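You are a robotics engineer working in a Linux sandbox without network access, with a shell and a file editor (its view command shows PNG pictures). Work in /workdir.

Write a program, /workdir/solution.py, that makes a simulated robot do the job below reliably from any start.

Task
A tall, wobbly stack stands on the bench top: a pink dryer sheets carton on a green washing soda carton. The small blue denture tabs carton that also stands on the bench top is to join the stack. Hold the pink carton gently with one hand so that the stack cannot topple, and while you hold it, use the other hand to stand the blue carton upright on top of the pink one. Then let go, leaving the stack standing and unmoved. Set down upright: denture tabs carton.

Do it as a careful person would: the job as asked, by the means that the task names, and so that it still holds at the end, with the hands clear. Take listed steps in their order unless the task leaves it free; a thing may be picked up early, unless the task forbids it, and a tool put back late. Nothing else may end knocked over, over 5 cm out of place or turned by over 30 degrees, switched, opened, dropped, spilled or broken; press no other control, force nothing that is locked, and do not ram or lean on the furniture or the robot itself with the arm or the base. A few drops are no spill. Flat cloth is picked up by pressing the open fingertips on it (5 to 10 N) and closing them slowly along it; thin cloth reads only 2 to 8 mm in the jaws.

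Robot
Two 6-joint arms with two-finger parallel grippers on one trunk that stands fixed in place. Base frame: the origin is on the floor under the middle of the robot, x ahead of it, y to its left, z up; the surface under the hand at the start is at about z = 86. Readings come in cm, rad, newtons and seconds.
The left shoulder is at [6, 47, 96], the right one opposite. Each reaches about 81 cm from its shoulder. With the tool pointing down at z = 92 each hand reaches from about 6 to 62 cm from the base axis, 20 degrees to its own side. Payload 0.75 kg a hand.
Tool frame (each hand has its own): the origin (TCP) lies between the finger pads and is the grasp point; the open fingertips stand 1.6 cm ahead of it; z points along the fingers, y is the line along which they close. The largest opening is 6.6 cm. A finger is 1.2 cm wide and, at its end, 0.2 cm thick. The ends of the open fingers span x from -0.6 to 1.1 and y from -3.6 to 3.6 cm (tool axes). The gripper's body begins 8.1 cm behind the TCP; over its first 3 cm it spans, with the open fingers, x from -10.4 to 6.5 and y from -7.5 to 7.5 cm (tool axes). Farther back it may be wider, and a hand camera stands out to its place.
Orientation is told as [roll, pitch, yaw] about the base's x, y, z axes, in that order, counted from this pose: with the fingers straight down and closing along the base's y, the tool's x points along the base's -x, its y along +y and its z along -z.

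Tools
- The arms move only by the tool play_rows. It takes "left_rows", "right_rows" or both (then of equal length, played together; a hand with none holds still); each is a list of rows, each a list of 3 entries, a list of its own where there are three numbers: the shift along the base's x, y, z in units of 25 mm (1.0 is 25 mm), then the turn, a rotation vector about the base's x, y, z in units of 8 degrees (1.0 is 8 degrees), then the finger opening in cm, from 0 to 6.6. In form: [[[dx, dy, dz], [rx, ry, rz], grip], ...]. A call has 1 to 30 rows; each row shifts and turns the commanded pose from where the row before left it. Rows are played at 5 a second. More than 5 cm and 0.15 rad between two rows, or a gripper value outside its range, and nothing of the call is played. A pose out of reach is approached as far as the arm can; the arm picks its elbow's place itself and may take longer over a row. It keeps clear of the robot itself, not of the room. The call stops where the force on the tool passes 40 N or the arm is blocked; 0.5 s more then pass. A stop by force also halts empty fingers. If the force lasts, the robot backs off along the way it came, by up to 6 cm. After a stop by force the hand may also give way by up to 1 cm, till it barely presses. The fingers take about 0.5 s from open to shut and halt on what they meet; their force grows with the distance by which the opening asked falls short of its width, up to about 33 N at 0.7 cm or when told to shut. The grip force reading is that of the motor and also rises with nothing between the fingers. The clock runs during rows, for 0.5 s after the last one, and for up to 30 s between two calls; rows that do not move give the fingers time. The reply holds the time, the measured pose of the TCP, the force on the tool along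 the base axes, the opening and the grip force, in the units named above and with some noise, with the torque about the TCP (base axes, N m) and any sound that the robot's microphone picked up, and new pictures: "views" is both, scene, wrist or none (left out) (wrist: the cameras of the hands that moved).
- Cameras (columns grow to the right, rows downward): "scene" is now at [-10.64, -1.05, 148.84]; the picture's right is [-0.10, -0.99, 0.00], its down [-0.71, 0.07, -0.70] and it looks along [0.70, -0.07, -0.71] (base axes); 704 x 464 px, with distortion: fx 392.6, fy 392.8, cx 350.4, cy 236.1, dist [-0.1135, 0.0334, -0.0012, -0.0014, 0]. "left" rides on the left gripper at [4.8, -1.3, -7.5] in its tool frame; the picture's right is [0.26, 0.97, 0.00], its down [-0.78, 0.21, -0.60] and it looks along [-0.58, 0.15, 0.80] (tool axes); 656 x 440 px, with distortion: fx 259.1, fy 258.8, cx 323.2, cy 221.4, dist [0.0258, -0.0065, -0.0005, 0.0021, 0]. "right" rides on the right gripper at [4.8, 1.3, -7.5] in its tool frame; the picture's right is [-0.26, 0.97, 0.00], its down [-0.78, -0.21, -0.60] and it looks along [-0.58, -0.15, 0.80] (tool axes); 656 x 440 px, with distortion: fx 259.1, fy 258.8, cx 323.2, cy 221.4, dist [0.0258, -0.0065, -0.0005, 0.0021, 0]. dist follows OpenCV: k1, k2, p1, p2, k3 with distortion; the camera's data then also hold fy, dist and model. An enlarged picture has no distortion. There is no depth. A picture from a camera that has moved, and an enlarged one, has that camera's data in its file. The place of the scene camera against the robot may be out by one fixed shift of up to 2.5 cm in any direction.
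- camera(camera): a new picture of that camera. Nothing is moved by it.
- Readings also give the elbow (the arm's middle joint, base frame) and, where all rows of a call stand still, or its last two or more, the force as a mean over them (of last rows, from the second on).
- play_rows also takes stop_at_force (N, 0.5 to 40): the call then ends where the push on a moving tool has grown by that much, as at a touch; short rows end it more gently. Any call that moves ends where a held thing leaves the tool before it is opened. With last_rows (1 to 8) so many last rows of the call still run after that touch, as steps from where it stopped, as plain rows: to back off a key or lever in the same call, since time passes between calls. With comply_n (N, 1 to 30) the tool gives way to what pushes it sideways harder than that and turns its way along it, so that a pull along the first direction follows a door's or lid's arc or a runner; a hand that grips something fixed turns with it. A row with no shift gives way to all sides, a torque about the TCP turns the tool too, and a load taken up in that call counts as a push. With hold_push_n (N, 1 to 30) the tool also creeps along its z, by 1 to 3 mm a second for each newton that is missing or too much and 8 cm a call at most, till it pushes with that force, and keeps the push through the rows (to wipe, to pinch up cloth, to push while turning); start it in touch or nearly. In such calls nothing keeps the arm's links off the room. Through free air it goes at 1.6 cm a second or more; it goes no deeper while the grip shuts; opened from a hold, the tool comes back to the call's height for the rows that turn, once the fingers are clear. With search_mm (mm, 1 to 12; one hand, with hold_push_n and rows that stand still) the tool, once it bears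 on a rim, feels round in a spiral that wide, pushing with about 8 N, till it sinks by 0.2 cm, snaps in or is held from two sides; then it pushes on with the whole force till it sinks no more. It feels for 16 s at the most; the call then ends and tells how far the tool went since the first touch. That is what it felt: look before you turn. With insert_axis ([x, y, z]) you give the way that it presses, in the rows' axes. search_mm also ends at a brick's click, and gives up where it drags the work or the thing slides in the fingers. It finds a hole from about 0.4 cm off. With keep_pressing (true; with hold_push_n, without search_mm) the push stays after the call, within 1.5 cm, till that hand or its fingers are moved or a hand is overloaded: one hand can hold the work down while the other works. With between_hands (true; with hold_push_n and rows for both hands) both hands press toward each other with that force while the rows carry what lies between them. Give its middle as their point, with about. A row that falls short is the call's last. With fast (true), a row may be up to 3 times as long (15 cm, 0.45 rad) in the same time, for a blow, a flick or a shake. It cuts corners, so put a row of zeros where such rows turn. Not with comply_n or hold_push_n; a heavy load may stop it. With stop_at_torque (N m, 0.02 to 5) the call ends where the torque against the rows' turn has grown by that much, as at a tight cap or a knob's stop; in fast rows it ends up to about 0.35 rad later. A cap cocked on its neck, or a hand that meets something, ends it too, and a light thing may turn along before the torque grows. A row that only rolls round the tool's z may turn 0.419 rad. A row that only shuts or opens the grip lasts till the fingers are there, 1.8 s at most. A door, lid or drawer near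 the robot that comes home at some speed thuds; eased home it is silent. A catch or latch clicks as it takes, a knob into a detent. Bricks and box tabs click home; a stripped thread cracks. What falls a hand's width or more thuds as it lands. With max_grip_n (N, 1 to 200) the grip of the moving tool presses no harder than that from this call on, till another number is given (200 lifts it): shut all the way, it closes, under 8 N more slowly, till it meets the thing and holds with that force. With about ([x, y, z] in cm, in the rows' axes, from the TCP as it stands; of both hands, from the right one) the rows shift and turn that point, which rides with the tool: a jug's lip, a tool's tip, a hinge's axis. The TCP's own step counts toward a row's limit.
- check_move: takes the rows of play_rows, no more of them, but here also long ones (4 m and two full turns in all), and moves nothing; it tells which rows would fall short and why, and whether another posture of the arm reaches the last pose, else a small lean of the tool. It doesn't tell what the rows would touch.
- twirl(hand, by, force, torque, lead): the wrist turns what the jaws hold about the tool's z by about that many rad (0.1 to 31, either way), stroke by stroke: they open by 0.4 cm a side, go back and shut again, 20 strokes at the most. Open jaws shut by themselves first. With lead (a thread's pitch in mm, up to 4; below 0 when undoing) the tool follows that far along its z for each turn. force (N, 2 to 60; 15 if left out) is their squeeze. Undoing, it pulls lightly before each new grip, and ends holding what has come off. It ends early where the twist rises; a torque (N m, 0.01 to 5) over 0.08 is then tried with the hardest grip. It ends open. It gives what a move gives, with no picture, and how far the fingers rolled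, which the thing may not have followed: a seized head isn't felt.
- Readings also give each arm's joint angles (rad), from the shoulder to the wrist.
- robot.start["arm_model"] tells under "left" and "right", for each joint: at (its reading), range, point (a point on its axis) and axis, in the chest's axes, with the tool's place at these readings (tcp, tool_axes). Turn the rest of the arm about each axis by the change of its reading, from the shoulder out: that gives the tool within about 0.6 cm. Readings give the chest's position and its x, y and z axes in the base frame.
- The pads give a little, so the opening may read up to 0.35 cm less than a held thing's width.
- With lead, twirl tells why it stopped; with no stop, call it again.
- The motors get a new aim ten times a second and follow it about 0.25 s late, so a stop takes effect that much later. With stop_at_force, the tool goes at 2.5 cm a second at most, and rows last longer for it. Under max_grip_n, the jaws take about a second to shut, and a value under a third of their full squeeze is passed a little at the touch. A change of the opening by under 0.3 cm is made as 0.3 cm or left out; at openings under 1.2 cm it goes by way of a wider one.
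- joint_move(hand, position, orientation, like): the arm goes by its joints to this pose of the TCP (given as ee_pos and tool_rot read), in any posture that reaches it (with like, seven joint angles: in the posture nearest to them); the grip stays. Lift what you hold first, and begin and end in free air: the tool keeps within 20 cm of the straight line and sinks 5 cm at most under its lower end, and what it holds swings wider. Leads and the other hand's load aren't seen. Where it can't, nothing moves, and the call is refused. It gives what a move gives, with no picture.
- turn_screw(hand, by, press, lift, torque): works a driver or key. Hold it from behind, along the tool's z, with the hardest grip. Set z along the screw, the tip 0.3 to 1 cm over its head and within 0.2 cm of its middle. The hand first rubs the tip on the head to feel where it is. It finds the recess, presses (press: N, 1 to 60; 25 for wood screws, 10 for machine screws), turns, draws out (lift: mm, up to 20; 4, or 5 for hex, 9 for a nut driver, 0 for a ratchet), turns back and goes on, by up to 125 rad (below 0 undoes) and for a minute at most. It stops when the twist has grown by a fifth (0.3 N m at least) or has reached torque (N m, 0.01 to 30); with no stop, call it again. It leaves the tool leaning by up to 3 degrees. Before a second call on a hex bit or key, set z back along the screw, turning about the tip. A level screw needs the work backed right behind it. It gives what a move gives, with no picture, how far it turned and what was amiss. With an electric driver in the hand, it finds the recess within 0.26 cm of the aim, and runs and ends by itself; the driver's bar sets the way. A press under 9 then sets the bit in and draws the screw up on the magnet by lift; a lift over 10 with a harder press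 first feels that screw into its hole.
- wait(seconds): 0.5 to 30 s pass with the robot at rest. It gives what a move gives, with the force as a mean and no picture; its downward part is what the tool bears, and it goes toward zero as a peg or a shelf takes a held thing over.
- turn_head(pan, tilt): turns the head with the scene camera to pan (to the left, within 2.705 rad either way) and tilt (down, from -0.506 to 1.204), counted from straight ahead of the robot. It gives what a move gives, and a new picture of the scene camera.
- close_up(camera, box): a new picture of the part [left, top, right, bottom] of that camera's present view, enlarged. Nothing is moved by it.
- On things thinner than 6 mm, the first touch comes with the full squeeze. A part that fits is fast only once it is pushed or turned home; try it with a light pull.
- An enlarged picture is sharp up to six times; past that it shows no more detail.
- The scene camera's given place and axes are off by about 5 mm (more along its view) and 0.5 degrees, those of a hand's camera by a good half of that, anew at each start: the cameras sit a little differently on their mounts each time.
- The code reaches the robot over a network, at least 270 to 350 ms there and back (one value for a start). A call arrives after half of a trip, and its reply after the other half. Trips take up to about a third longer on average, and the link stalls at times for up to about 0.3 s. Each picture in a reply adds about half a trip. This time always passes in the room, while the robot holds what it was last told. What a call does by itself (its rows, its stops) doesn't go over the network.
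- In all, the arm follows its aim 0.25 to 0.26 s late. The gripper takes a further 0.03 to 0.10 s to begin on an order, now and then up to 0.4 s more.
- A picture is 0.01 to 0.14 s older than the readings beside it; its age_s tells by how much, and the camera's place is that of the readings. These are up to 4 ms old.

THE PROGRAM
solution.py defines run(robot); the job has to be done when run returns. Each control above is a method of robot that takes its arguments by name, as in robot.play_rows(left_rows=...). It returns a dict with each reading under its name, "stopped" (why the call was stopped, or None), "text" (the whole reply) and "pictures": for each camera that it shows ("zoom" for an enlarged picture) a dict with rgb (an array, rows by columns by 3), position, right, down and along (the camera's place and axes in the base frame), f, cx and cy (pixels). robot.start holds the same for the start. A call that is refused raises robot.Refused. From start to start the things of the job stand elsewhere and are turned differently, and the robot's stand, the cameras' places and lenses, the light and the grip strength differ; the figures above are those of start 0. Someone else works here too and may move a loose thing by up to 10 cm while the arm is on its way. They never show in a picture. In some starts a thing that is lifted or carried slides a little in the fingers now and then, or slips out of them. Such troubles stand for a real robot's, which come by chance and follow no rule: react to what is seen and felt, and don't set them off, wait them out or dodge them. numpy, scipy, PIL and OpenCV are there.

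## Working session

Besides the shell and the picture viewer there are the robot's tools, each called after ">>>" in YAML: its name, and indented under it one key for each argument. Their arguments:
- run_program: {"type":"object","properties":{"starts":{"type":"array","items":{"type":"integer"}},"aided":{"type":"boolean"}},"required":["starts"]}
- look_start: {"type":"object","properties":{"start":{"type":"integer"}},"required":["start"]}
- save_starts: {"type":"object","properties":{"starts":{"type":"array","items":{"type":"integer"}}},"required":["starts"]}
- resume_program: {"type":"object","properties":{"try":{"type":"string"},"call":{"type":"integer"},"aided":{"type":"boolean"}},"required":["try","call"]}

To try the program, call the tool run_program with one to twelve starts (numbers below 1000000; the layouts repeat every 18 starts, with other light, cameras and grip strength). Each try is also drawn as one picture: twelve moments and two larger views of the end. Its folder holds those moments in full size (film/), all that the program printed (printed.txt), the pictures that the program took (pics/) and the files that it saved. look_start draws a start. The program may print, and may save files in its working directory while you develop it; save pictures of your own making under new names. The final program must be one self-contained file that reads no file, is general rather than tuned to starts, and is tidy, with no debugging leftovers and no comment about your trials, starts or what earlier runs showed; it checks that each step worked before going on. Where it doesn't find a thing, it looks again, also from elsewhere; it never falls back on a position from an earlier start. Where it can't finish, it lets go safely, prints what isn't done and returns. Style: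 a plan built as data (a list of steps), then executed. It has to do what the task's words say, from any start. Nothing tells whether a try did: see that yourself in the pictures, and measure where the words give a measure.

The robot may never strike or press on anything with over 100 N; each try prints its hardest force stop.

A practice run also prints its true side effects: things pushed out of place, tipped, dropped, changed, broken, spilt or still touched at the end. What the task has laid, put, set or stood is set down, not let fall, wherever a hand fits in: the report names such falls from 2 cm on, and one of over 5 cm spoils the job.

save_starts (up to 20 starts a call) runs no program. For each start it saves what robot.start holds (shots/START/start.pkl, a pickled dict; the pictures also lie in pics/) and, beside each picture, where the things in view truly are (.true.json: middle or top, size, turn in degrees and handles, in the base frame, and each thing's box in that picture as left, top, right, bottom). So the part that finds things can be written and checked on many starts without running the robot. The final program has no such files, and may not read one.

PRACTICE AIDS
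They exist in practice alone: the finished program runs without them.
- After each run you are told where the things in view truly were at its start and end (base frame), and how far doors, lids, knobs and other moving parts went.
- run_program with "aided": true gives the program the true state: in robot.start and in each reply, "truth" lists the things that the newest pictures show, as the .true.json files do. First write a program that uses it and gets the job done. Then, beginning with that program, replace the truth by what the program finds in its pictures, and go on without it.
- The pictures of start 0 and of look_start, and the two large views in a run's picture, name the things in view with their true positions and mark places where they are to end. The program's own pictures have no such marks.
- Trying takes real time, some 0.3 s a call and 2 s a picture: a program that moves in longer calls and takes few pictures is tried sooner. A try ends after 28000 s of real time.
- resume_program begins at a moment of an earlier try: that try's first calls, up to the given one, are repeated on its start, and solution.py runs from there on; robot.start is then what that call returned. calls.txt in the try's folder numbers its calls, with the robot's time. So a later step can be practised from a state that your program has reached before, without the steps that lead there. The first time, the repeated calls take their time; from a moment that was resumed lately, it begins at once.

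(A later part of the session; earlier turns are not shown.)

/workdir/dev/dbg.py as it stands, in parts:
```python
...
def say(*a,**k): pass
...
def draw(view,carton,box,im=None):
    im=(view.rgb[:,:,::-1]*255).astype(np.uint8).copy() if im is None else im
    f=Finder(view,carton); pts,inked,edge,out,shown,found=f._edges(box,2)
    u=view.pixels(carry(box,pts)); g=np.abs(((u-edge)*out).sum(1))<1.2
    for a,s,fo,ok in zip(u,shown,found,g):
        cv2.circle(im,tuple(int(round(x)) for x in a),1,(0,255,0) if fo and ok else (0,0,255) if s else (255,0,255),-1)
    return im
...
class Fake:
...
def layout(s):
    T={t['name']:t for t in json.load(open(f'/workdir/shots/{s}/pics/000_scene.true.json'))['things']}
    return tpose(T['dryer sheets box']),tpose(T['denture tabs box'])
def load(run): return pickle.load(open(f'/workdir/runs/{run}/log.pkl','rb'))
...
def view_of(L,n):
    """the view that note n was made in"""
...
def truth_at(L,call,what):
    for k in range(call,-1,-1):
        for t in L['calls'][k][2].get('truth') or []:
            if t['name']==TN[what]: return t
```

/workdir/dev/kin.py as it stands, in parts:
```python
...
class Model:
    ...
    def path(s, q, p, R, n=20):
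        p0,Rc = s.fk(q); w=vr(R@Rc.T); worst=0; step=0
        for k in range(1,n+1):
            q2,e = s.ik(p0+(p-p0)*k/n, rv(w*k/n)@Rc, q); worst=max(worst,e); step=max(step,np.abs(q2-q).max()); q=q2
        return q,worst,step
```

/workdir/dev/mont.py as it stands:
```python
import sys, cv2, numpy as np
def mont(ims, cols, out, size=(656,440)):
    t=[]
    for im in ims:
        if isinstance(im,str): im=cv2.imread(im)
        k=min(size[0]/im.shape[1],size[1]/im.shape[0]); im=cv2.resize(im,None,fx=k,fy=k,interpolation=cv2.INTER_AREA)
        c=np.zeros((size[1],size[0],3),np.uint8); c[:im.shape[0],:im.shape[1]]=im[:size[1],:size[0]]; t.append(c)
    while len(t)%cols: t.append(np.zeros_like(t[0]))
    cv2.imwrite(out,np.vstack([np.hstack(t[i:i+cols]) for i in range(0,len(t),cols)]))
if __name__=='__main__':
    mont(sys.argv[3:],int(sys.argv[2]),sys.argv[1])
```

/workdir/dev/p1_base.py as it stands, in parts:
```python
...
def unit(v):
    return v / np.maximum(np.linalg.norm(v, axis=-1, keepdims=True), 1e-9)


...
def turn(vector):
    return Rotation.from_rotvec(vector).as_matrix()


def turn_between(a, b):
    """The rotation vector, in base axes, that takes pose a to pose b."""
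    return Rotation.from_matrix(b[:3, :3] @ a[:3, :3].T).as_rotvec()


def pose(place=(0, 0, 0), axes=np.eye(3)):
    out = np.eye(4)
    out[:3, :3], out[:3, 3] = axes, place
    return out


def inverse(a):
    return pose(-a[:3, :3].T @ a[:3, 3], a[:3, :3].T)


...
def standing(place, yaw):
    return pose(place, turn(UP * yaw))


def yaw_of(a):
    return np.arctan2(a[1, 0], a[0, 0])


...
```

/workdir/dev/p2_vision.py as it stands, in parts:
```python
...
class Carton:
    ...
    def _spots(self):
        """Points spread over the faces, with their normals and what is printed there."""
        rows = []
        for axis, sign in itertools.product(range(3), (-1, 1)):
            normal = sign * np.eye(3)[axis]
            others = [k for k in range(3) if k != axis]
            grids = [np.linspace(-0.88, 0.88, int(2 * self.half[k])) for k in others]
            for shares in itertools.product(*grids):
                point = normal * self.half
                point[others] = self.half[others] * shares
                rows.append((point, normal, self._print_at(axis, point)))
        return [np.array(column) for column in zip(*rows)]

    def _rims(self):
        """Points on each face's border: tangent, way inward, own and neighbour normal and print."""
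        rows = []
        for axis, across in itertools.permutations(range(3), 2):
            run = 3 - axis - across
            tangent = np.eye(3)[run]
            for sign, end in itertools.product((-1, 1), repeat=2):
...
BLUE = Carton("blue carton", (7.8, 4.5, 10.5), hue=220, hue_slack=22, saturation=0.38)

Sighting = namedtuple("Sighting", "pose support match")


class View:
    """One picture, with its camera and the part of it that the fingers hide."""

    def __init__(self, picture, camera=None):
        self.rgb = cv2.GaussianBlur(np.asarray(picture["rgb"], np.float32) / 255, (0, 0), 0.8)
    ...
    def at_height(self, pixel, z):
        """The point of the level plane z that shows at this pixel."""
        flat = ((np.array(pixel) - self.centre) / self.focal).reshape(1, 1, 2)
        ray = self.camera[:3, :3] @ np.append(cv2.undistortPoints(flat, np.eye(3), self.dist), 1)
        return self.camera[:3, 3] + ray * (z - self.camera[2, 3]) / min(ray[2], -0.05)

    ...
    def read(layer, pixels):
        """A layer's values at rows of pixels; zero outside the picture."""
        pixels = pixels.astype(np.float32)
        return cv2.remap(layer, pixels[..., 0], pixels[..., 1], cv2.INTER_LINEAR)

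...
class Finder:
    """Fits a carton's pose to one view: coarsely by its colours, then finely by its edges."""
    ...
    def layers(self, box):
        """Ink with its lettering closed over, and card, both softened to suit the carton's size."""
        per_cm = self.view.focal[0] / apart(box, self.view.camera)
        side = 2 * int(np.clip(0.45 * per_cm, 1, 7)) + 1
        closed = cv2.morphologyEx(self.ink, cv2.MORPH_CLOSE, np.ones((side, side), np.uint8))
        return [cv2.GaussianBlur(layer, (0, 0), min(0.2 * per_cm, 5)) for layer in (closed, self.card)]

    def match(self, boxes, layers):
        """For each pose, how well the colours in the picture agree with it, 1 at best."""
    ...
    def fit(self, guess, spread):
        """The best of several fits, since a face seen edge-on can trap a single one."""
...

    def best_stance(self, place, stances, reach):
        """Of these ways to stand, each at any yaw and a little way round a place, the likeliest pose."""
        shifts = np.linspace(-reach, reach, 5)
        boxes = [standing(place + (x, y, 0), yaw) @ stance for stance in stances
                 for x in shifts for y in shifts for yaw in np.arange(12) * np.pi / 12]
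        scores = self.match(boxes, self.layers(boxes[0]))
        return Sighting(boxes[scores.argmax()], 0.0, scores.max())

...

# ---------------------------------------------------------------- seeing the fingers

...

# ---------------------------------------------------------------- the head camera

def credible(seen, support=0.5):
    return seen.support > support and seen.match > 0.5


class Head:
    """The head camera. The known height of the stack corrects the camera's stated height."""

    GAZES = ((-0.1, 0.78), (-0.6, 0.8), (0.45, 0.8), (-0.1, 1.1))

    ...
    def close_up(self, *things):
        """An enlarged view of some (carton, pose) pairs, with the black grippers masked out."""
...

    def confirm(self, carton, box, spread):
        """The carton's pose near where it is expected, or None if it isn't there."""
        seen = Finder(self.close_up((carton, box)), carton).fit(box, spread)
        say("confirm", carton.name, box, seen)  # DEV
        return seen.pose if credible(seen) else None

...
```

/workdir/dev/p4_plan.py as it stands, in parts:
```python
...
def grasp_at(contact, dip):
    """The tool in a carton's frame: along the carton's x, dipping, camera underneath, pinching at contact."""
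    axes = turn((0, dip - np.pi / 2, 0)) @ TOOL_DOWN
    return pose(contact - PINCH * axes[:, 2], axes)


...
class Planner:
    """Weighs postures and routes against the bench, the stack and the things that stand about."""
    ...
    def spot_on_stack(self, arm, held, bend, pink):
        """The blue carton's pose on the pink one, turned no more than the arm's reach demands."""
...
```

>>> resume_program:
  try: "008_start22"
  call: 11
  aided: true

```text
start 22: the program ran to its end; ended at 43 s after 14 calls; force stops 0; side effects: toiletry is still touched; picture: runs/009_start22/film.png
truly, at the start (base frame, cm): dryer sheets box middle [41.0, 5.0, 108.5], turned -90.0 degrees; denture tabs box middle [36.9, -15.8, 91.2], turned -43.0 degrees; hair colour box middle [35.0, 30.0, 91.2], turned -90.0 degrees; toothbrush head middle [58.8, -53.0, 104.9], turned -90.0 degrees; ultraviolet steriliser box start button middle [52.8, 45.9, 91.2], slid to -0.0 (shut 0.0, open 0.3); electric toothbrush power button middle [57.4, -53.0, 96.5], slid to -0.0 (shut 0.0, open 0.3); ultraviolet steriliser box lid middle [54.9, 59.0, 91.7], turned to -0.0 degrees (shut 0.0, open 100.0); electric toothbrush middle [59.0, -53.0, 93.5], turned -90.0 degrees; ultraviolet steriliser box middle [55.0, 56.6, 88.5], turned -90.0 degrees; brush washer pad middle [57.0, 33.0, 89.3], turned to 0.0 degrees (shut 0.0, open 360.0); brush washer middle [57.0, 31.5, 89.8], turned -90.0 degrees; bench jug middle [57.5, -25.0, 93.2], turned 0.0 degrees; brush washer switch middle [55.8, 26.1, 89.3], slid to 0.0 (shut 0.0, open 1.8); rechargeable battery middle [51.9, -70.0, 86.7], turned -94.0 degrees
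truly, at the end (base frame, cm): dryer sheets box middle [41.0, 5.0, 108.5], turned -90.0 degrees; denture tabs box middle [37.1, -15.7, 95.0], turned -41.0 degrees; heated roller middle [55.0, -9.9, 89.0], turned -90.0 degrees; heated roller middle [56.2, -15.1, 89.0], turned -90.0 degrees; washing soda box middle [41.0, 5.0, 93.5], turned -90.0 degrees; bench jug middle [57.5, -25.0, 93.2], turned 0.0 degrees; heated roller middle [56.2, -4.7, 89.0], turned -90.0 degrees; heated roller middle [55.0, 0.5, 89.0], turned -90.0 degrees; bench third top drawer middle [45.6, -12.0, 72.2], slid to 0.0 (shut 0.0, open 40.0); hair colour box middle [35.0, 30.0, 91.2], turned -90.0 degrees; teaspoon middle [63.0, -5.0, 86.7], turned -86.0 degrees; ultraviolet steriliser box start button middle [52.8, 45.9, 91.2], slid to -0.0 (shut 0.0, open 0.3); make-up brush middle [51.3, 14.0, 87.0], turned -86.0 degrees; roller heater switch middle [71.2, -13.5, 90.0], slid to 0.0 (shut 0.0, open 1.8); make-up brush middle [56.2, 14.0, 87.0], turned -95.0 degrees; ultraviolet steriliser box lid middle [54.9, 59.0, 91.7], turned to -0.0 degrees (shut 0.0, open 100.0)
truly, parts that move: ultraviolet steriliser box start button slides from 0 (shut) to 3 (open) mm: -0 at the start, -0 to -0 on the way, -0 at the end; electric toothbrush power button slides from 0 (shut) to 3 (open) mm: -0 at the start, -0 to -0 on the way, -0 at the end; ultraviolet steriliser box lid turns from 0 (shut) to 100 (open) degrees: -0 at the start, -0 to -0 on the way, -0 at the end; brush washer pad turns from 0 (shut) to 360 (open) degrees: 0 at the start, 0 to 0 on the way, 0 at the end; brush washer switch slides from 0 (shut) to 18 (open) mm: 0 at the start, 0 to 0 on the way, 0 at the end; roller heater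 switch slides from 0 (shut) to 18 (open) mm: 0 at the start, 0 to 0 on the way, 0 at the end; straightener arm turns from 0 (shut) to 9 (open) degrees: 9 at the start, 9 to 9 on the way, 9 at the end; bench third top drawer slides from 0 (shut) to 400 (open) mm: 0 at the start, 0 to 0 on the way, 0 at the end
28.5 [37.04, -15.79, 94.87] 4.43 8.6 ([36.9, -15.8, 91.3], 0) None
29.5 [37.02, -15.81, 95.21] 4.43 8.6 ([36.9, -15.9, 91.6], 0) None
30.6 [36.99, -15.81, 95.61] 4.43 8.4 ([36.8, -15.9, 92.0], 1) None
31.6 [36.98, -15.8, 96.02] 4.43 8.1 ([36.8, -15.9, 92.4], 1) None
32.8 [36.94, -15.82, 96.62] 4.48 10.1 ([36.7, -15.8, 91.3], 0) None
33.8 [37.04, -15.74, 97.26] 4.45 9.2 ([36.8, -15.8, 91.9], 0) None
34.8 [37.13, -15.73, 97.88] 4.45 9.3 ([36.9, -15.8, 92.5], 0) None
35.9 [37.09, -15.73, 98.67] 4.45 9.1 ([36.9, -15.8, 93.3], 0) None
37.0 [37.21, -15.66, 99.38] 4.45 9.5 ([37.0, -15.8, 94.0], 0) None
38.1 [37.23, -15.65, 100.15] 4.45 8.7 ([37.0, -15.8, 94.8], 0) None
39.1 [37.21, -15.65, 100.21] 4.45 9.1 ([37.0, -15.8, 94.8], 0) None
40.1 [37.22, -15.64, 100.26] 4.45 8.9 ([37.0, -15.7, 94.9], 0) None
41.2 [37.25, -15.63, 100.33] 4.45 9.1 ([37.0, -15.7, 94.9], 0) None
42.2 [37.26, -15.63, 100.37] 4.45 9.0 ([37.1, -15.7, 95.0], 0) None
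43.2 [37.26, -15.63, 100.4] 4.45 8.5 ([37.1, -15.7, 95.0], 0) None
```

```bash
cd /workdir; cat > solution.py <<'E'
def run(robot):
    def show(r):
        t=[t for t in r.get('truth') or [] if 'dent' in t['name']]
        print(r['time_s'], r['right_ee_pos'], r['right_grip_width'], r['right_grip_force'], t and (t[0]['centre'],t[0]['tilt']), r.get('stopped'))
    show(robot.play_rows(right_rows=[[[0,0,0],[0,0,0],0]]*6,max_grip_n=20))
    show(robot.play_rows(right_rows=[[[0,0,0.7],[0,0,0],0]]+[[[0,0,0.27],[0,0,0],0]]*4+[[[0,0,0],[0,0,0],0]]*2))
    show(robot.play_rows(right_rows=[[[0,0,-0.2],[0,0,0],0]]*3+[[[0,0,0],[0,0,0],0]]*2))
    show(robot.play_rows(right_rows=[[[0,0,0],[0,0,0],6.6]]*6))
    show(robot.play_rows(right_rows=[[[0,0,0.7],[0,0,0],6.6]]*6))
E
```

```text
(no output)
```

>>> resume_program:
  try: "008_start22"
  call: 11
  aided: true

```text
start 22: the program ran to its end; ended at 39 s after 5 calls; force stops 0; side effects: none; picture: runs/010_start22/film.png
truly, at the start (base frame, cm): dryer sheets box middle [41.0, 5.0, 108.5], turned -90.0 degrees; denture tabs box middle [36.9, -15.8, 91.2], turned -43.0 degrees; hair colour box middle [35.0, 30.0, 91.2], turned -90.0 degrees; toothbrush head middle [58.8, -53.0, 104.9], turned -90.0 degrees; ultraviolet steriliser box start button middle [52.8, 45.9, 91.2], slid to -0.0 (shut 0.0, open 0.3); electric toothbrush power button middle [57.4, -53.0, 96.5], slid to -0.0 (shut 0.0, open 0.3); ultraviolet steriliser box lid middle [54.9, 59.0, 91.7], turned to -0.0 degrees (shut 0.0, open 100.0); electric toothbrush middle [59.0, -53.0, 93.5], turned -90.0 degrees; ultraviolet steriliser box middle [55.0, 56.6, 88.5], turned -90.0 degrees; brush washer pad middle [57.0, 33.0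, 89.3], turned to 0.0 degrees (shut 0.0, open 360.0); brush washer middle [57.0, 31.5, 89.8], turned -90.0 degrees; bench jug middle [57.5, -25.0, 93.2], turned 0.0 degrees; brush washer switch middle [55.8, 26.1, 89.3], slid to 0.0 (shut 0.0, open 1.8); rechargeable battery middle [51.9, -70.0, 86.7], turned -94.0 degrees
truly, at the end (base frame, cm): dryer sheets box middle [41.0, 5.0, 108.5], turned -90.0 degrees; denture tabs box middle [37.0, -15.9, 91.2], turned -43.0 degrees; washing soda box middle [41.0, 5.0, 93.5], turned -90.0 degrees; bench jug middle [57.5, -25.0, 93.2], turned 0.0 degrees; heated roller middle [55.0, -9.9, 89.0], turned -90.0 degrees; heated roller middle [56.2, -15.1, 89.0], turned -90.0 degrees; heated roller middle [56.2, -4.7, 89.0], turned -90.0 degrees; hair colour box middle [35.0, 30.0, 91.2], turned -90.0 degrees; heated roller middle [55.0, 0.5, 89.0], turned -90.0 degrees; ultraviolet steriliser box start button middle [52.8, 45.9, 91.2], slid to -0.0 (shut 0.0, open 0.3); teaspoon middle [63.0, -5.0, 86.7], turned -86.0 degrees; ultraviolet steriliser box lid middle [54.9, 59.0, 91.7], turned to -0.0 degrees (shut 0.0, open 100.0); bench third top drawer middle [45.6, -12.0, 72.2], slid to 0.0 (shut 0.0, open 40.0); make-up brush middle [51.3, 14.0, 87.0], turned -86.0 degrees; ultraviolet steriliser box middle [55.0, 56.6, 88.5], turned -90.0 degrees; roller heater switch middle [71.2, -13.5, 90.0], slid to 0.0 (shut 0.0, open 1.8)
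truly, parts that move: ultraviolet steriliser box start button slides from 0 (shut) to 3 (open) mm: -0 at the start, -0 to -0 on the way, -0 at the end; electric toothbrush power button slides from 0 (shut) to 3 (open) mm: -0 at the start, -0 to -0 on the way, -0 at the end; ultraviolet steriliser box lid turns from 0 (shut) to 100 (open) degrees: -0 at the start, -0 to -0 on the way, -0 at the end; brush washer pad turns from 0 (shut) to 360 (open) degrees: 0 at the start, 0 to 0 on the way, 0 at the end; brush washer switch slides from 0 (shut) to 18 (open) mm: 0 at the start, 0 to 0 on the way, 0 at the end; bench third top drawer slides from 0 (shut) to 400 (open) mm: 0 at the start, 0 to 0 on the way, 0 at the end; roller heater switch slides from 0 (shut) to 18 (open) mm: 0 at the start, 0 to 0 on the way, 0 at the end; straightener arm turns from 0 (shut) to 9 (open) degrees: 9 at the start, 9 to 9 on the way, 9 at the end
30.5 [37.06, -15.79, 94.88] 4.36 18.6 ([36.9, -15.8, 91.3], 0) None
32.7 [37.05, -15.76, 97.91] 4.36 18.4 ([36.9, -15.9, 94.3], 2) None
34.5 [37.2, -15.71, 97.39] 4.36 18.3 ([37.0, -15.8, 93.8], 1) None
36.9 [37.2, -15.73, 97.39] 6.55 0.2 ([37.0, -15.9, 91.2], 0) None
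39.1 [37.46, -15.67, 107.36] 6.55 0.0 ([37.0, -15.9, 91.2], 0) None
```

```bash
cd /workdir; sed -i 's/max_grip_n=20/max_grip_n=10/' solution.py
```

```text
(no output)
```

>>> resume_program:
  try: "008_start22"
  call: 11
  aided: true

```text
start 22: the program ran to its end; ended at 39 s after 5 calls; force stops 0; side effects: none; picture: runs/011_start22/film.png
truly, at the start (base frame, cm): dryer sheets box middle [41.0, 5.0, 108.5], turned -90.0 degrees; denture tabs box middle [36.9, -15.8, 91.2], turned -43.0 degrees; hair colour box middle [35.0, 30.0, 91.2], turned -90.0 degrees; toothbrush head middle [58.8, -53.0, 104.9], turned -90.0 degrees; ultraviolet steriliser box start button middle [52.8, 45.9, 91.2], slid to -0.0 (shut 0.0, open 0.3); electric toothbrush power button middle [57.4, -53.0, 96.5], slid to -0.0 (shut 0.0, open 0.3); ultraviolet steriliser box lid middle [54.9, 59.0, 91.7], turned to -0.0 degrees (shut 0.0, open 100.0); electric toothbrush middle [59.0, -53.0, 93.5], turned -90.0 degrees; ultraviolet steriliser box middle [55.0, 56.6, 88.5], turned -90.0 degrees; brush washer pad middle [57.0, 33.0, 89.3], turned to 0.0 degrees (shut 0.0, open 360.0); brush washer middle [57.0, 31.5, 89.8], turned -90.0 degrees; bench jug middle [57.5, -25.0, 93.2], turned 0.0 degrees; brush washer switch middle [55.8, 26.1, 89.3], slid to 0.0 (shut 0.0, open 1.8); rechargeable battery middle [51.9, -70.0, 86.7], turned -94.0 degrees
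truly, at the end (base frame, cm): dryer sheets box middle [41.0, 5.0, 108.5], turned -90.0 degrees; denture tabs box middle [37.1, -15.8, 91.2], turned -43.0 degrees; washing soda box middle [41.0, 5.0, 93.5], turned -90.0 degrees; bench jug middle [57.5, -25.0, 93.2], turned 0.0 degrees; heated roller middle [55.0, -9.9, 89.0], turned -90.0 degrees; heated roller middle [56.2, -15.1, 89.0], turned -90.0 degrees; heated roller middle [56.2, -4.7, 89.0], turned -90.0 degrees; hair colour box middle [35.0, 30.0, 91.2], turned -90.0 degrees; heated roller middle [55.0, 0.5, 89.0], turned -90.0 degrees; ultraviolet steriliser box start button middle [52.8, 45.9, 91.2], slid to -0.0 (shut 0.0, open 0.3); teaspoon middle [63.0, -5.0, 86.7], turned -86.0 degrees; ultraviolet steriliser box lid middle [54.9, 59.0, 91.7], turned to -0.0 degrees (shut 0.0, open 100.0); bench third top drawer middle [45.6, -12.0, 72.2], slid to 0.0 (shut 0.0, open 40.0); make-up brush middle [51.3, 14.0, 87.0], turned -86.0 degrees; ultraviolet steriliser box middle [55.0, 56.6, 88.5], turned -90.0 degrees; roller heater switch middle [71.2, -13.5, 90.0], slid to 0.0 (shut 0.0, open 1.8)
truly, parts that move: ultraviolet steriliser box start button slides from 0 (shut) to 3 (open) mm: -0 at the start, -0 to -0 on the way, -0 at the end; electric toothbrush power button slides from 0 (shut) to 3 (open) mm: -0 at the start, -0 to -0 on the way, -0 at the end; ultraviolet steriliser box lid turns from 0 (shut) to 100 (open) degrees: -0 at the start, -0 to -0 on the way, -0 at the end; brush washer pad turns from 0 (shut) to 360 (open) degrees: 0 at the start, 0 to 0 on the way, 0 at the end; brush washer switch slides from 0 (shut) to 18 (open) mm: 0 at the start, 0 to 0 on the way, 0 at the end;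 bench third top drawer slides from 0 (shut) to 400 (open) mm: 0 at the start, 0 to 0 on the way, 0 at the end; roller heater switch slides from 0 (shut) to 18 (open) mm: 0 at the start, 0 to 0 on the way, 0 at the end; straightener arm turns from 0 (shut) to 9 (open) degrees: 9 at the start, 9 to 9 on the way, 9 at the end
30.5 [37.05, -15.8, 94.87] 4.43 8.6 ([36.9, -15.8, 91.3], 0) None
32.7 [37.06, -15.76, 97.93] 4.43 8.4 ([36.9, -15.9, 94.3], 2) None
34.5 [37.25, -15.68, 97.49] 4.43 8.3 ([37.1, -15.8, 93.9], 1) None
36.7 [37.27, -15.68, 97.44] 6.61 0.2 ([37.1, -15.8, 91.2], 0) None
39.0 [37.47, -15.67, 107.44] 6.61 0.1 ([37.1, -15.8, 91.2], 0) None
```

```bash
cd /workdir/dev; cat t14.py t20.py; cat > t24.py <<'E'
from dbg import *
f=Fake(0); arms=[Arm(f,'right'),Arm(f,'left')]
c=arms[0].chain; print(c.upper,c.lower,c.tool,c.low,c.high,c.crook)
for x,y in((41,0),(41,5),(46,0),(46,5)):
    pink=standing((x,y,108.5),-np.pi/2); P=Planner(arms,pink)
    for dip,h in((10,2.37),(10,1.7),(15,1.2),(20,1.0),(25,1.0),(30,1.0),(35,1.0)):
        o=[]
        for arm in arms:
          for bend in(1,-1):
            for slide in(0,2.5):
                s=P.spot_on_stack(arm,inverse(grasp_at(UP*(h+slide),dip*DEG)),bend,pink)
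                o.append(None if s is None else round(abs(abs(yaw_of(s)/DEG)-90)))
        print(x,y,dip,h,o)
E
python3 t24.py
```

```text
from dbg import *
R=Fake(0); arms=[Arm(R,'right'),Arm(R,'left')]
def desc(g,P):
    h=g.box@g.grasp
    return f"{g.arm.side} az {yaw_of(g.box)/DEG:.0f} dip {np.arcsin(-h[2,2])/DEG:.0f} bend {g.bend} room {P.room(g):.1f} q {g.arm.solve(h,g.bend).round(1)}"
for s in range(18):
    pink,blue=layout(s); P=Planner(arms,pink); t=time.time(); o=''
    for a in arms:
        g=P.side_grip(a,blue)
        if g:
            sp=P.spot_on_stack(a,inverse(g.grasp),g.bend,pink); o='SIDE '+desc(g,P)+f' place az {yaw_of(sp)/DEG:.0f}'
            h=g.box@g.grasp; l=a.solve(backed(h,0,4),g.bend); r=P.route(a,l,a.solve(backed(sp@g.grasp,10,4),g.bend),inverse(g.grasp))
            line=np.vstack([between(x,y,12) for x,y in zip([l]+r,r)]); o+=f' tilt {np.arccos((a.chain.links(line)[2]@inverse(g.grasp))[:,2,2].min())/DEG:.0f} q5min {np.abs(line[:,4]).min():.2f}'
            break
    else:
        for a in arms:
            x=P.shift(a,blue)
            if x: o='SHIFT '+desc(x[0],P)+f' to {x[1][:2,3]} {yaw_of(x[1])/DEG:.0f}'; break
    print(s,blue[:2,3],o,f't{time.time()-t:.1f}')
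from dbg import *
R=Fake(0); arms=[Arm(R,'right'),Arm(R,'left')]
rng=np.random.default_rng(0); im=np.full((520,720,3),255,np.uint8); from collections import Counter; C=Counter()
def px(p): return int(200-p[1]*10),int(640-p[0]*10-40)
cases=[layout(s) for s in range(18)]
for k in range(260):
    pink,blue=layout(k%18); a=rng.uniform(0,7); cases.append((pink,standing(blue[:3,3]+rng.uniform(4,10)*np.array([np.cos(a),np.sin(a),0]),rng.uniform(0,4))))
t=time.time()
for k,(pink,blue) in enumerate(cases):
    pts=carry(blue,BLUE.rims[0]); loc=np.abs(carry(inverse(pink),pts))[:,:2]-PINK.half[:2]
    if np.linalg.norm(np.maximum(loc,0),axis=1).min()<2.5 or blue[0,3]<25 or pts[:,0].max()>pink[0,3]+12: continue
    P=Planner(arms,pink); o='none'
    for a in sorted(arms,key=lambda arm: np.linalg.norm(arm.chain.links(arm.home)[1][0] - blue[:3, 3])):
        if P.side_grip(a,blue): o='side '+a.side; break
        if P.shift(a,blue): o='shift '+a.side; break
    C[o]+=1
    if k<18: print(k,o,end='; ')
    col={'side right':(0,160,0),'side left':(160,160,0),'shift right':(255,0,0),'shift left':(255,0,255),'none':(0,0,255)}[o]
    sh=np.array([41,5,0])-pink[:3,3]*(1,1,0)
    cv2.line(im,px(carry(blue,np.array([1.5,0,0]))+sh),px(carry(blue,np.array([-1.5,0,0]))+sh),col,3 if o=='none' else 1)
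cv2.rectangle(im,px((41-2.75,5-5.25)),px((43.75,10.25)),(0,0,0))
print(C,time.time()-t); cv2.imwrite('../v/a.png',im[:400])
30.5894916597187 30.000549994958423 19.980445440480054 [-3.05 -1.82  0.03 -3.05 -1.83 -3.05] [3.05 1.22 3.11 3.05 2.2  3.05] 0.1959322266904318
41 0 10 2.37 [0, 0, 0, 0, 0, 0, 0, 0]
41 0 10 1.7 [0, 0, 0, 0, 0, 0, 0, 0]
41 0 15 1.2 [0, 0, 0, 0, 0, 0, 0, 0]
41 0 20 1.0 [0, 0, 0, 0, 0, 0, 0, 0]
41 0 25 1.0 [0, 8, 0, 8, 0, 8, 0, 8]
41 0 30 1.0 [8, 20, 8, 20, 8, 20, 8, 20]
41 0 35 1.0 [24, None, 24, None, 24, None, 24, None]
41 5 10 2.37 [0, 4, 0, 4, 0, 0, 0, 0]
41 5 10 1.7 [0, 0, 0, 0, 0, 0, 0, 0]
41 5 15 1.2 [0, 8, 0, 8, 0, 0, 0, 0]
41 5 20 1.0 [4, 16, 4, 16, 0, 0, 0, 0]
41 5 25 1.0 [16, None, 16, None, 0, 4, 0, 4]
41 5 30 1.0 [None, None, None, None, 4, 12, 4, 12]
41 5 35 1.0 [None, None, None, None, 12, 28, 12, 28]
46 0 10 2.37 [0, 8, 0, 8, 0, 8, 0, 8]
46 0 10 1.7 [0, 4, 0, 4, 0, 4, 0, 4]
46 0 15 1.2 [4, 8, 4, 8, 4, 8, 4, 8]
46 0 20 1.0 [8, 16, 8, 16, 8, 16, 8, 16]
46 0 25 1.0 [16, 28, 16, 28, 16, 28, 16, 28]
46 0 30 1.0 [28, None, 28, None, 28, None, 28, None]
46 0 35 1.0 [None, None, None, None, None, None, None, None]
46 5 10 2.37 [12, 20, 12, 20, 0, 0, 0, 0]
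46 5 10 1.7 [8, 16, 8, 16, 0, 0, 0, 0]
46 5 15 1.2 [16, 24, 16, 24, 0, 0, 0, 0]
46 5 20 1.0 [24, None, 24, None, 0, 4, 0, 4]
46 5 25 1.0 [None, None, None, None, 8, 12, 8, 12]
46 5 30 1.0 [None, None, None, None, 16, 24, 16, 24]
46 5 35 1.0 [None, None, None, None, 28, None, 28, None]
```

```bash
cd /workdir/dev; cat > t25.py <<'E'
from dbg import *
import os
rows=[]
for d in sorted(glob.glob('/workdir/runs/00[678]_start*')):
    L=load(os.path.basename(d)); N=[n for n in L['notes'] if n['tag']=='end']
    if len(N)<2: continue
    b,p=N; tb=truth_at(L,b['call'],b['what']); tp=truth_at(L,p['call'],p['what'])
    rel=b['pose'][:3,3]-p['pose'][:3,3]; tr=np.array(tb['centre'])-tp['centre']; tr[2]=12.75
    print(os.path.basename(d),'true',tr,'err',rel-tr,'tilts',turn_between(standing((0,0,0),yaw_of(b['pose'])),b['pose'])/DEG,turn_between(standing((0,0,0),yaw_of(p['pose'])),p['pose'])/DEG,round(b['support'],2),round(p['support'],2))
    rows.append((L,b,p))
ims=[]
for L,b,p in rows[1:10:3]:
    v=view_of(L,b); im=draw(v,BLUE,b['pose']); im=draw(v,PINK,p['pose'],im); w=im.shape[1]; ims.append(cv2.resize(im[:,w//4:3*w//4],None,fx=1.6,fy=1.6))
cv2.imwrite('../v/a.png',np.hstack(ims))
E
python3 t25.py
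```

```text
006_start0 true [-0.9   0.1  12.75] err [ 0.25 -0.11 -0.04] tilts [ 0.33 -0.67 -0.  ] [ 0.3  -0.69 -0.  ] 0.59 0.74
007_start1 true [-0.2   0.   12.75] err [ 0.3   0.07 -0.02] tilts [ 0.14 -0.81 -0.  ] [-0.14  0.13 -0.  ] 0.68 0.78
007_start14 true [-0.3   0.   12.75] err [-0.33  0.05  0.25] tilts [0.59 0.86 0.  ] [-0.29  0.94 -0.  ] 0.68 0.82
007_start15 true [-0.5   0.1  12.75] err [ 0.42 -0.04 -0.02] tilts [ 0.26 -0.96 -0.  ] [0.14 0.14 0.  ] 0.84 0.82
007_start6 true [-0.4   0.   12.75] err [-0.35 -0.08  0.33] tilts [ 0.71 -0.14 -0.  ] [0.2  0.18 0.  ] 0.74 0.62
008_start20 true [-0.6  -0.1  12.75] err [ 0.41  0.   -0.05] tilts [ 0.4  -0.83 -0.  ] [0.06 0.47 0.  ] 0.58 0.63
008_start21 true [-0.4   0.1  12.75] err [-0.62 -0.06  0.4 ] tilts [ 0.75  0.01 -0.  ] [-0.43  0.18 -0.  ] 0.6 0.64
008_start23 true [ 0.3   0.   12.75] err [ 0.02 -0.04  0.19] tilts [ 0.18 -0.85 -0.  ] [0.11 0.32 0.  ] 0.5 0.65
008_start26 true [-0.2   0.   12.75] err [-1.14 -0.08  0.62] tilts [ 1.28 -0.1  -0.  ] [-0.03  0.09 -0.  ] 0.57 0.6
008_start27 true [-0.4   0.   12.75] err [-0.11 -0.11  0.1 ] tilts [ 0.99 -0.62 -0.01] [ 0.27 -0.17 -0.  ] 0.56 0.7
008_start28 true [-0.3   0.   12.75] err [-0.72 -0.18  0.37] tilts [1.32 0.07 0.  ] [ 0.09 -0.04 -0.  ] 0.52 0.68
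008_start29 true [ 0.3  -0.2  12.75] err [-0.23 -0.05  0.27] tilts [-0.07 -1.06 -0.  ] [-0.03  0.14 -0.  ] 0.71 0.61
008_start30 true [-0.3  -0.1  12.75] err [-0.86 -0.12  0.32] tilts [ 0.35 -1.01 -0.  ] [-0.03 -0.8   0.  ] 0.8 0.63
008_start35 true [-0.4   0.1  12.75] err [-0.71  0.05  0.45] tilts [ 0.33 -0.46 -0.  ] [-0.45  0.2  -0.  ] 0.53 0.84
```

View /workdir/v/a.png

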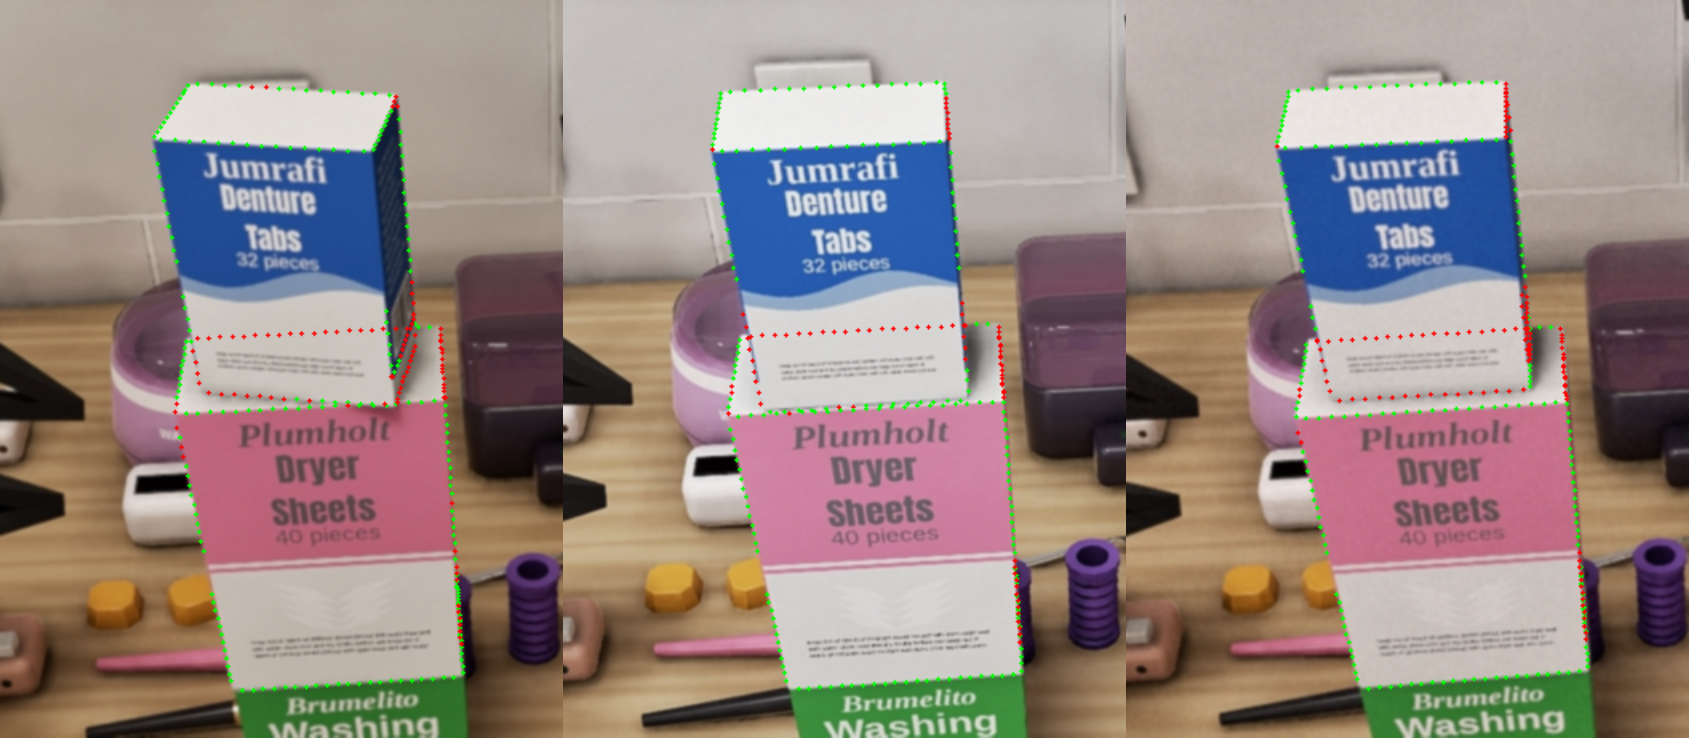

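```bash
cd /workdir
mkdir -p dev/old2; cp dev/p[1-5]_*.py dev/old2/; cd dev
python3 - <<'E'
import re
def sub(f,a,b):
    s=open(f).read(); assert s.count(a)==1,(f,a,s.count(a)); open(f,'w').write(s.replace(a,b))
# ---- vision: stances, hand views, search
f='p2_vision.py'
sub(f,'''        return [np.array(column) for column in zip(*rows)]


PINK =''','''        return [np.array(column) for column in zip(*rows)]

    def stances(self, foot, vectors=((0, 0, 0),)):
        """The carton's poses at rest on a level at this height, when turned from upright by these vectors."""
        return [pose(UP * (foot + np.abs(axes[2]) @ self.half), axes) for axes in turn(np.array(vectors) * DEG)]


PINK =''')
s=open(f).read()
a=s.index('    def best_stance('); b=s.index('# ---------------------------------------------------------------- seeing the fingers')
s=s[:a]+'''    def _likeliest(self, place, stance):
        """The best match of a stance at any yaw and a little way round a place."""
        shifts = np.linspace(-3, 3, 7)
        boxes = [standing((place[0] + x, place[1] + y, 0), yaw) @ stance
                 for x in shifts for y in shifts for yaw in np.arange(12) * np.pi / 12]
        scores = self.match(boxes, self.layers(boxes[0]))
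        return Sighting(boxes[scores.argmax()], 0.0, scores.max())

    def candidates(self, stances):
        """Poses fitted at each patch of the carton's colour within the arms' reach, the likeliest first."""
        patches, rough = cv2.GaussianBlur(self.ink, (0, 0), 10), []
        for _ in range(10):
            _, peak, _, pixel = cv2.minMaxLoc(patches)
            cv2.circle(patches, pixel, 30, 0, -1)
            for stance in stances:
                place = self.view.at_height(pixel, stance[2, 3] + 0.3 * self.carton.half[2])
                if peak > 0.2 and 10 < place[0] < 70 and abs(place[1]) < 60:
                    rough.append(self._likeliest(place + unit(place - self.view.camera[:3, 3]) * (2, 2, 0), stance))
        rough = sorted(rough, key=lambda seen: -seen.match)[:3 + len(stances)]
        fits = [self.fit(seen.pose, (1.5, 1.5, 1.5, DEG, DEG, 15 * DEG)) for seen in rough if seen.match > 0.3]
        return sorted((seen for seen in fits if credible(seen)), key=lambda seen: -seen.support - seen.match)


'''+s[b:]
s=s.replace('''Sighting = namedtuple("Sighting", "pose support match")
''','''Sighting = namedtuple("Sighting", "pose support match")


def credible(seen, support=0.4):
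    """Whether enough of a fitted pose's edges, and its colours, are borne out by the picture."""
    return seen.support > support and seen.match > 0.5
''')
s=s.replace('''


# ---------------------------------------------------------------- the head camera

def credible(seen, support=0.5):
    return seen.support > support and seen.match > 0.5


''','''

# ---------------------------------------------------------------- the head camera

''')
a=s.index('    def confirm(')
s=s[:a]+'''    def at_height(self, box, z):
        """A seen pose, moved along the line of sight (which a picture tells least well) to a known height."""
        eye = self.wide.camera[:3, 3]
        return pose(eye + (box[:3, 3] - eye) * (z - eye[2]) / (box[2, 3] - eye[2]), box[:3, :3])

    def confirm(self, carton, box, spread):
        """The carton's pose near where it is expected, or None if it isn't there."""
        seen = Finder(self.close_up((carton, box)), carton).fit(box, spread)
        say("confirm", carton.name, box, seen)  # DEV
        return seen.pose if credible(seen, 0.5) else None

    def scan(self, carton, stances):
        """The carton's pose in the latest wide view, or None."""
        for seen in Finder(self.wide, carton).candidates(stances)[:2]:
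            box = self.confirm(carton, seen.pose, (1, 1, 1, DEG, DEG, 4 * DEG))
            if box is not None:
                return box
        return None
'''
open(f,'w').write(s)
E
cat > t26.py <<'E'
from dbg import *
TUMBLES=((0,0,0),(0,90,0),(0,-90,0),(90,0,0),(-90,0,0),(180,0,0))
st=BLUE.stances(BENCH_Z,TUMBLES)+BLUE.stances(116)
L=load('008_start22')
def show(v):
    t=time.time(); C=Finder(v,BLUE).candidates(st)
    return f'{time.time()-t:.1f}s '+' | '.join(f'{c.pose[:3,3].round(1)} z{c.pose[:3,2].round(1)} {c.support:.2f} {c.match:.2f}' for c in C[:3])
for k in (2,16,17,18,19):
    print(k,show(View(L['calls'][k][2]['pictures']['scene'])))
for s in range(0,18):
    print(s,layout(s)[1][:3,3],show(View(Fake(s).start['pictures']['scene'])))
E
python3 t26.py
```

```text
2 3.0s [ 36.8 -15.3  89. ] z[-0. -0.  1.] 0.78 0.73 | [ 38.1 -15.5  88.6] z[ 0.  0. -1.] 0.53 0.65
16 3.8s [ 44.2 -13.7  86.3] z[ 0.8  0.5 -0. ] 0.64 0.72 | [ 44.4 -13.7  86.1] z[ 0.8  0.5 -0. ] 0.62 0.72
17 3.0s [ 44.5 -13.9  86.3] z[ 0.8  0.5 -0. ] 0.59 0.72 | [ 44.3 -13.9  86.4] z[ 0.8  0.5 -0. ] 0.57 0.72
18 4.5s [ 44.4 -13.6  85.8] z[ 0.8  0.5 -0. ] 0.74 0.74 | [ 44.3 -13.6  85.9] z[ 0.8  0.5 -0. ] 0.73 0.74
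19 5.1s [ 44.1 -13.9  85.9] z[ 0.8  0.5 -0. ] 0.63 0.71 | [ 43.9 -13.9  86.1] z[ 0.8  0.5 -0. ] 0.62 0.71
0 [ 37.6  -32.    91.25] 3.0s [ 38.6 -32.5  89.3] z[-0.  0.  1.] 0.75 0.70 | [ 39.9 -33.5  88.7] z[-0. -0. -1.] 0.45 0.55
1 [52.6  -9.9  91.25] 2.9s [ 51.6 -11.1  89.2] z[-0. -0.  1.] 0.61 0.59 | [ 51.7 -11.3  90.1] z[-0. -0. -1.] 0.44 0.56
2 [ 44.   -15.8   91.25] 2.9s [ 44.8 -16.4  90. ] z[-0.  0.  1.] 0.66 0.78 | [ 47.  -16.8  88. ] z[-1.   0.2 -0. ] 0.44 0.69
3 [ 33.   -25.1   91.25] 3.1s [ 33.8 -26.7  88.5] z[-0.  0.  1.] 0.77 0.71
4 [ 36.9  -15.8   91.25] 3.1s [ 36.7 -16.6  89.1] z[-0.  0.  1.] 0.65 0.64 | [ 38.  -16.9  88.4] z[ 0.  0. -1.] 0.54 0.59
5 [ 28.6  -24.2   91.25] 3.2s [ 29.6 -23.1  90.3] z[-0. -0.  1.] 0.78 0.74 | [ 31.6 -24.3  87.9] z[-0. -0. -1.] 0.55 0.63 | [66.  61.2 89.7] z[ 1.  -0.2 -0. ] 0.52 0.65
6 [35.4  -8.8  91.25] 2.9s [35.1 -9.2 89.9] z[-0. -0.  1.] 0.76 0.68 | [36.9 -9.8 92. ] z[-0.  0. -1.] 0.42 0.64
7 [ 47.1  -22.9   91.25] 2.7s [ 47.3 -23.4  90.2] z[-0.  0.  1.] 0.68 0.65
8 [ 44.3  -13.2   91.25] 3.3s [ 44.6 -11.6  89.2] z[-0. -0.  1.] 0.72 0.75 | [ 44.6 -11.6  89.1] z[-0. -0.  1.] 0.71 0.75 | [ 46.5 -12.1  91.2] z[ 0.  0. -1.] 0.45 0.65
9 [33.   -7.   91.25] 3.0s [33.2 -8.7 90.6] z[-0.  0.  1.] 0.84 0.75 | [33.7 -8.8 90.9] z[-0. -0. -1.] 0.78 0.75 | [28.7 -7.6 87.7] z[-1.   0.2 -0. ] 0.45 0.54
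10 [ 30.9  -21.2   91.25] 2.7s [ 30.7 -20.9  89.1] z[-0.  0.  1.] 0.59 0.84
11 [ 33.   -20.6   91.25] 1.9s [ 33.3 -20.   90. ] z[-0. -0.  1.] 0.67 0.78
12 [ 41.6  -21.8   91.25] 3.5s [ 42.2 -21.7  89.4] z[-0.  0.  1.] 0.75 0.79 | [ 44.7 -22.4  90.9] z[-0. -0. -1.] 0.40 0.75
13 [ 43.5  -23.8   91.25] 3.0s [ 43.7 -23.2  89.6] z[-0.  0.  1.] 0.63 0.81 | [ 45.  -23.5  88.5] z[-1.   0.3  0. ] 0.41 0.70
14 [38.1  -7.4  91.25] 3.9s [38.3 -8.5 89.6] z[-0.  0.  1.] 0.69 0.69 | [60.6 55.5 90.3] z[-0.8 -0.7  0. ] 0.42 0.54 | [67.3 57.8 90.9] z[-0.  0. -1.] 0.41 0.51
15 [ 38.9  -24.2   91.25] 2.9s [ 38.4 -23.7  89.7] z[-0.  0.  1.] 0.70 0.62 | [ 39.5 -23.8  89.7] z[ 0.  0. -1.] 0.40 0.55
16 [35.8  -7.3  91.25] 3.7s [34.2 -7.3 89.9] z[-0. -0.  1.] 0.59 0.87
17 [31.9  -2.2  91.25] 4.2s [32.  -2.1 89.4] z[-0. -0.  1.] 0.78 0.76 | [32.  -2.1 89.4] z[-0. -0.  1.] 0.78 0.76 | [33.1 -2.  92. ] z[-0. -0. -1.] 0.45 0.69
```

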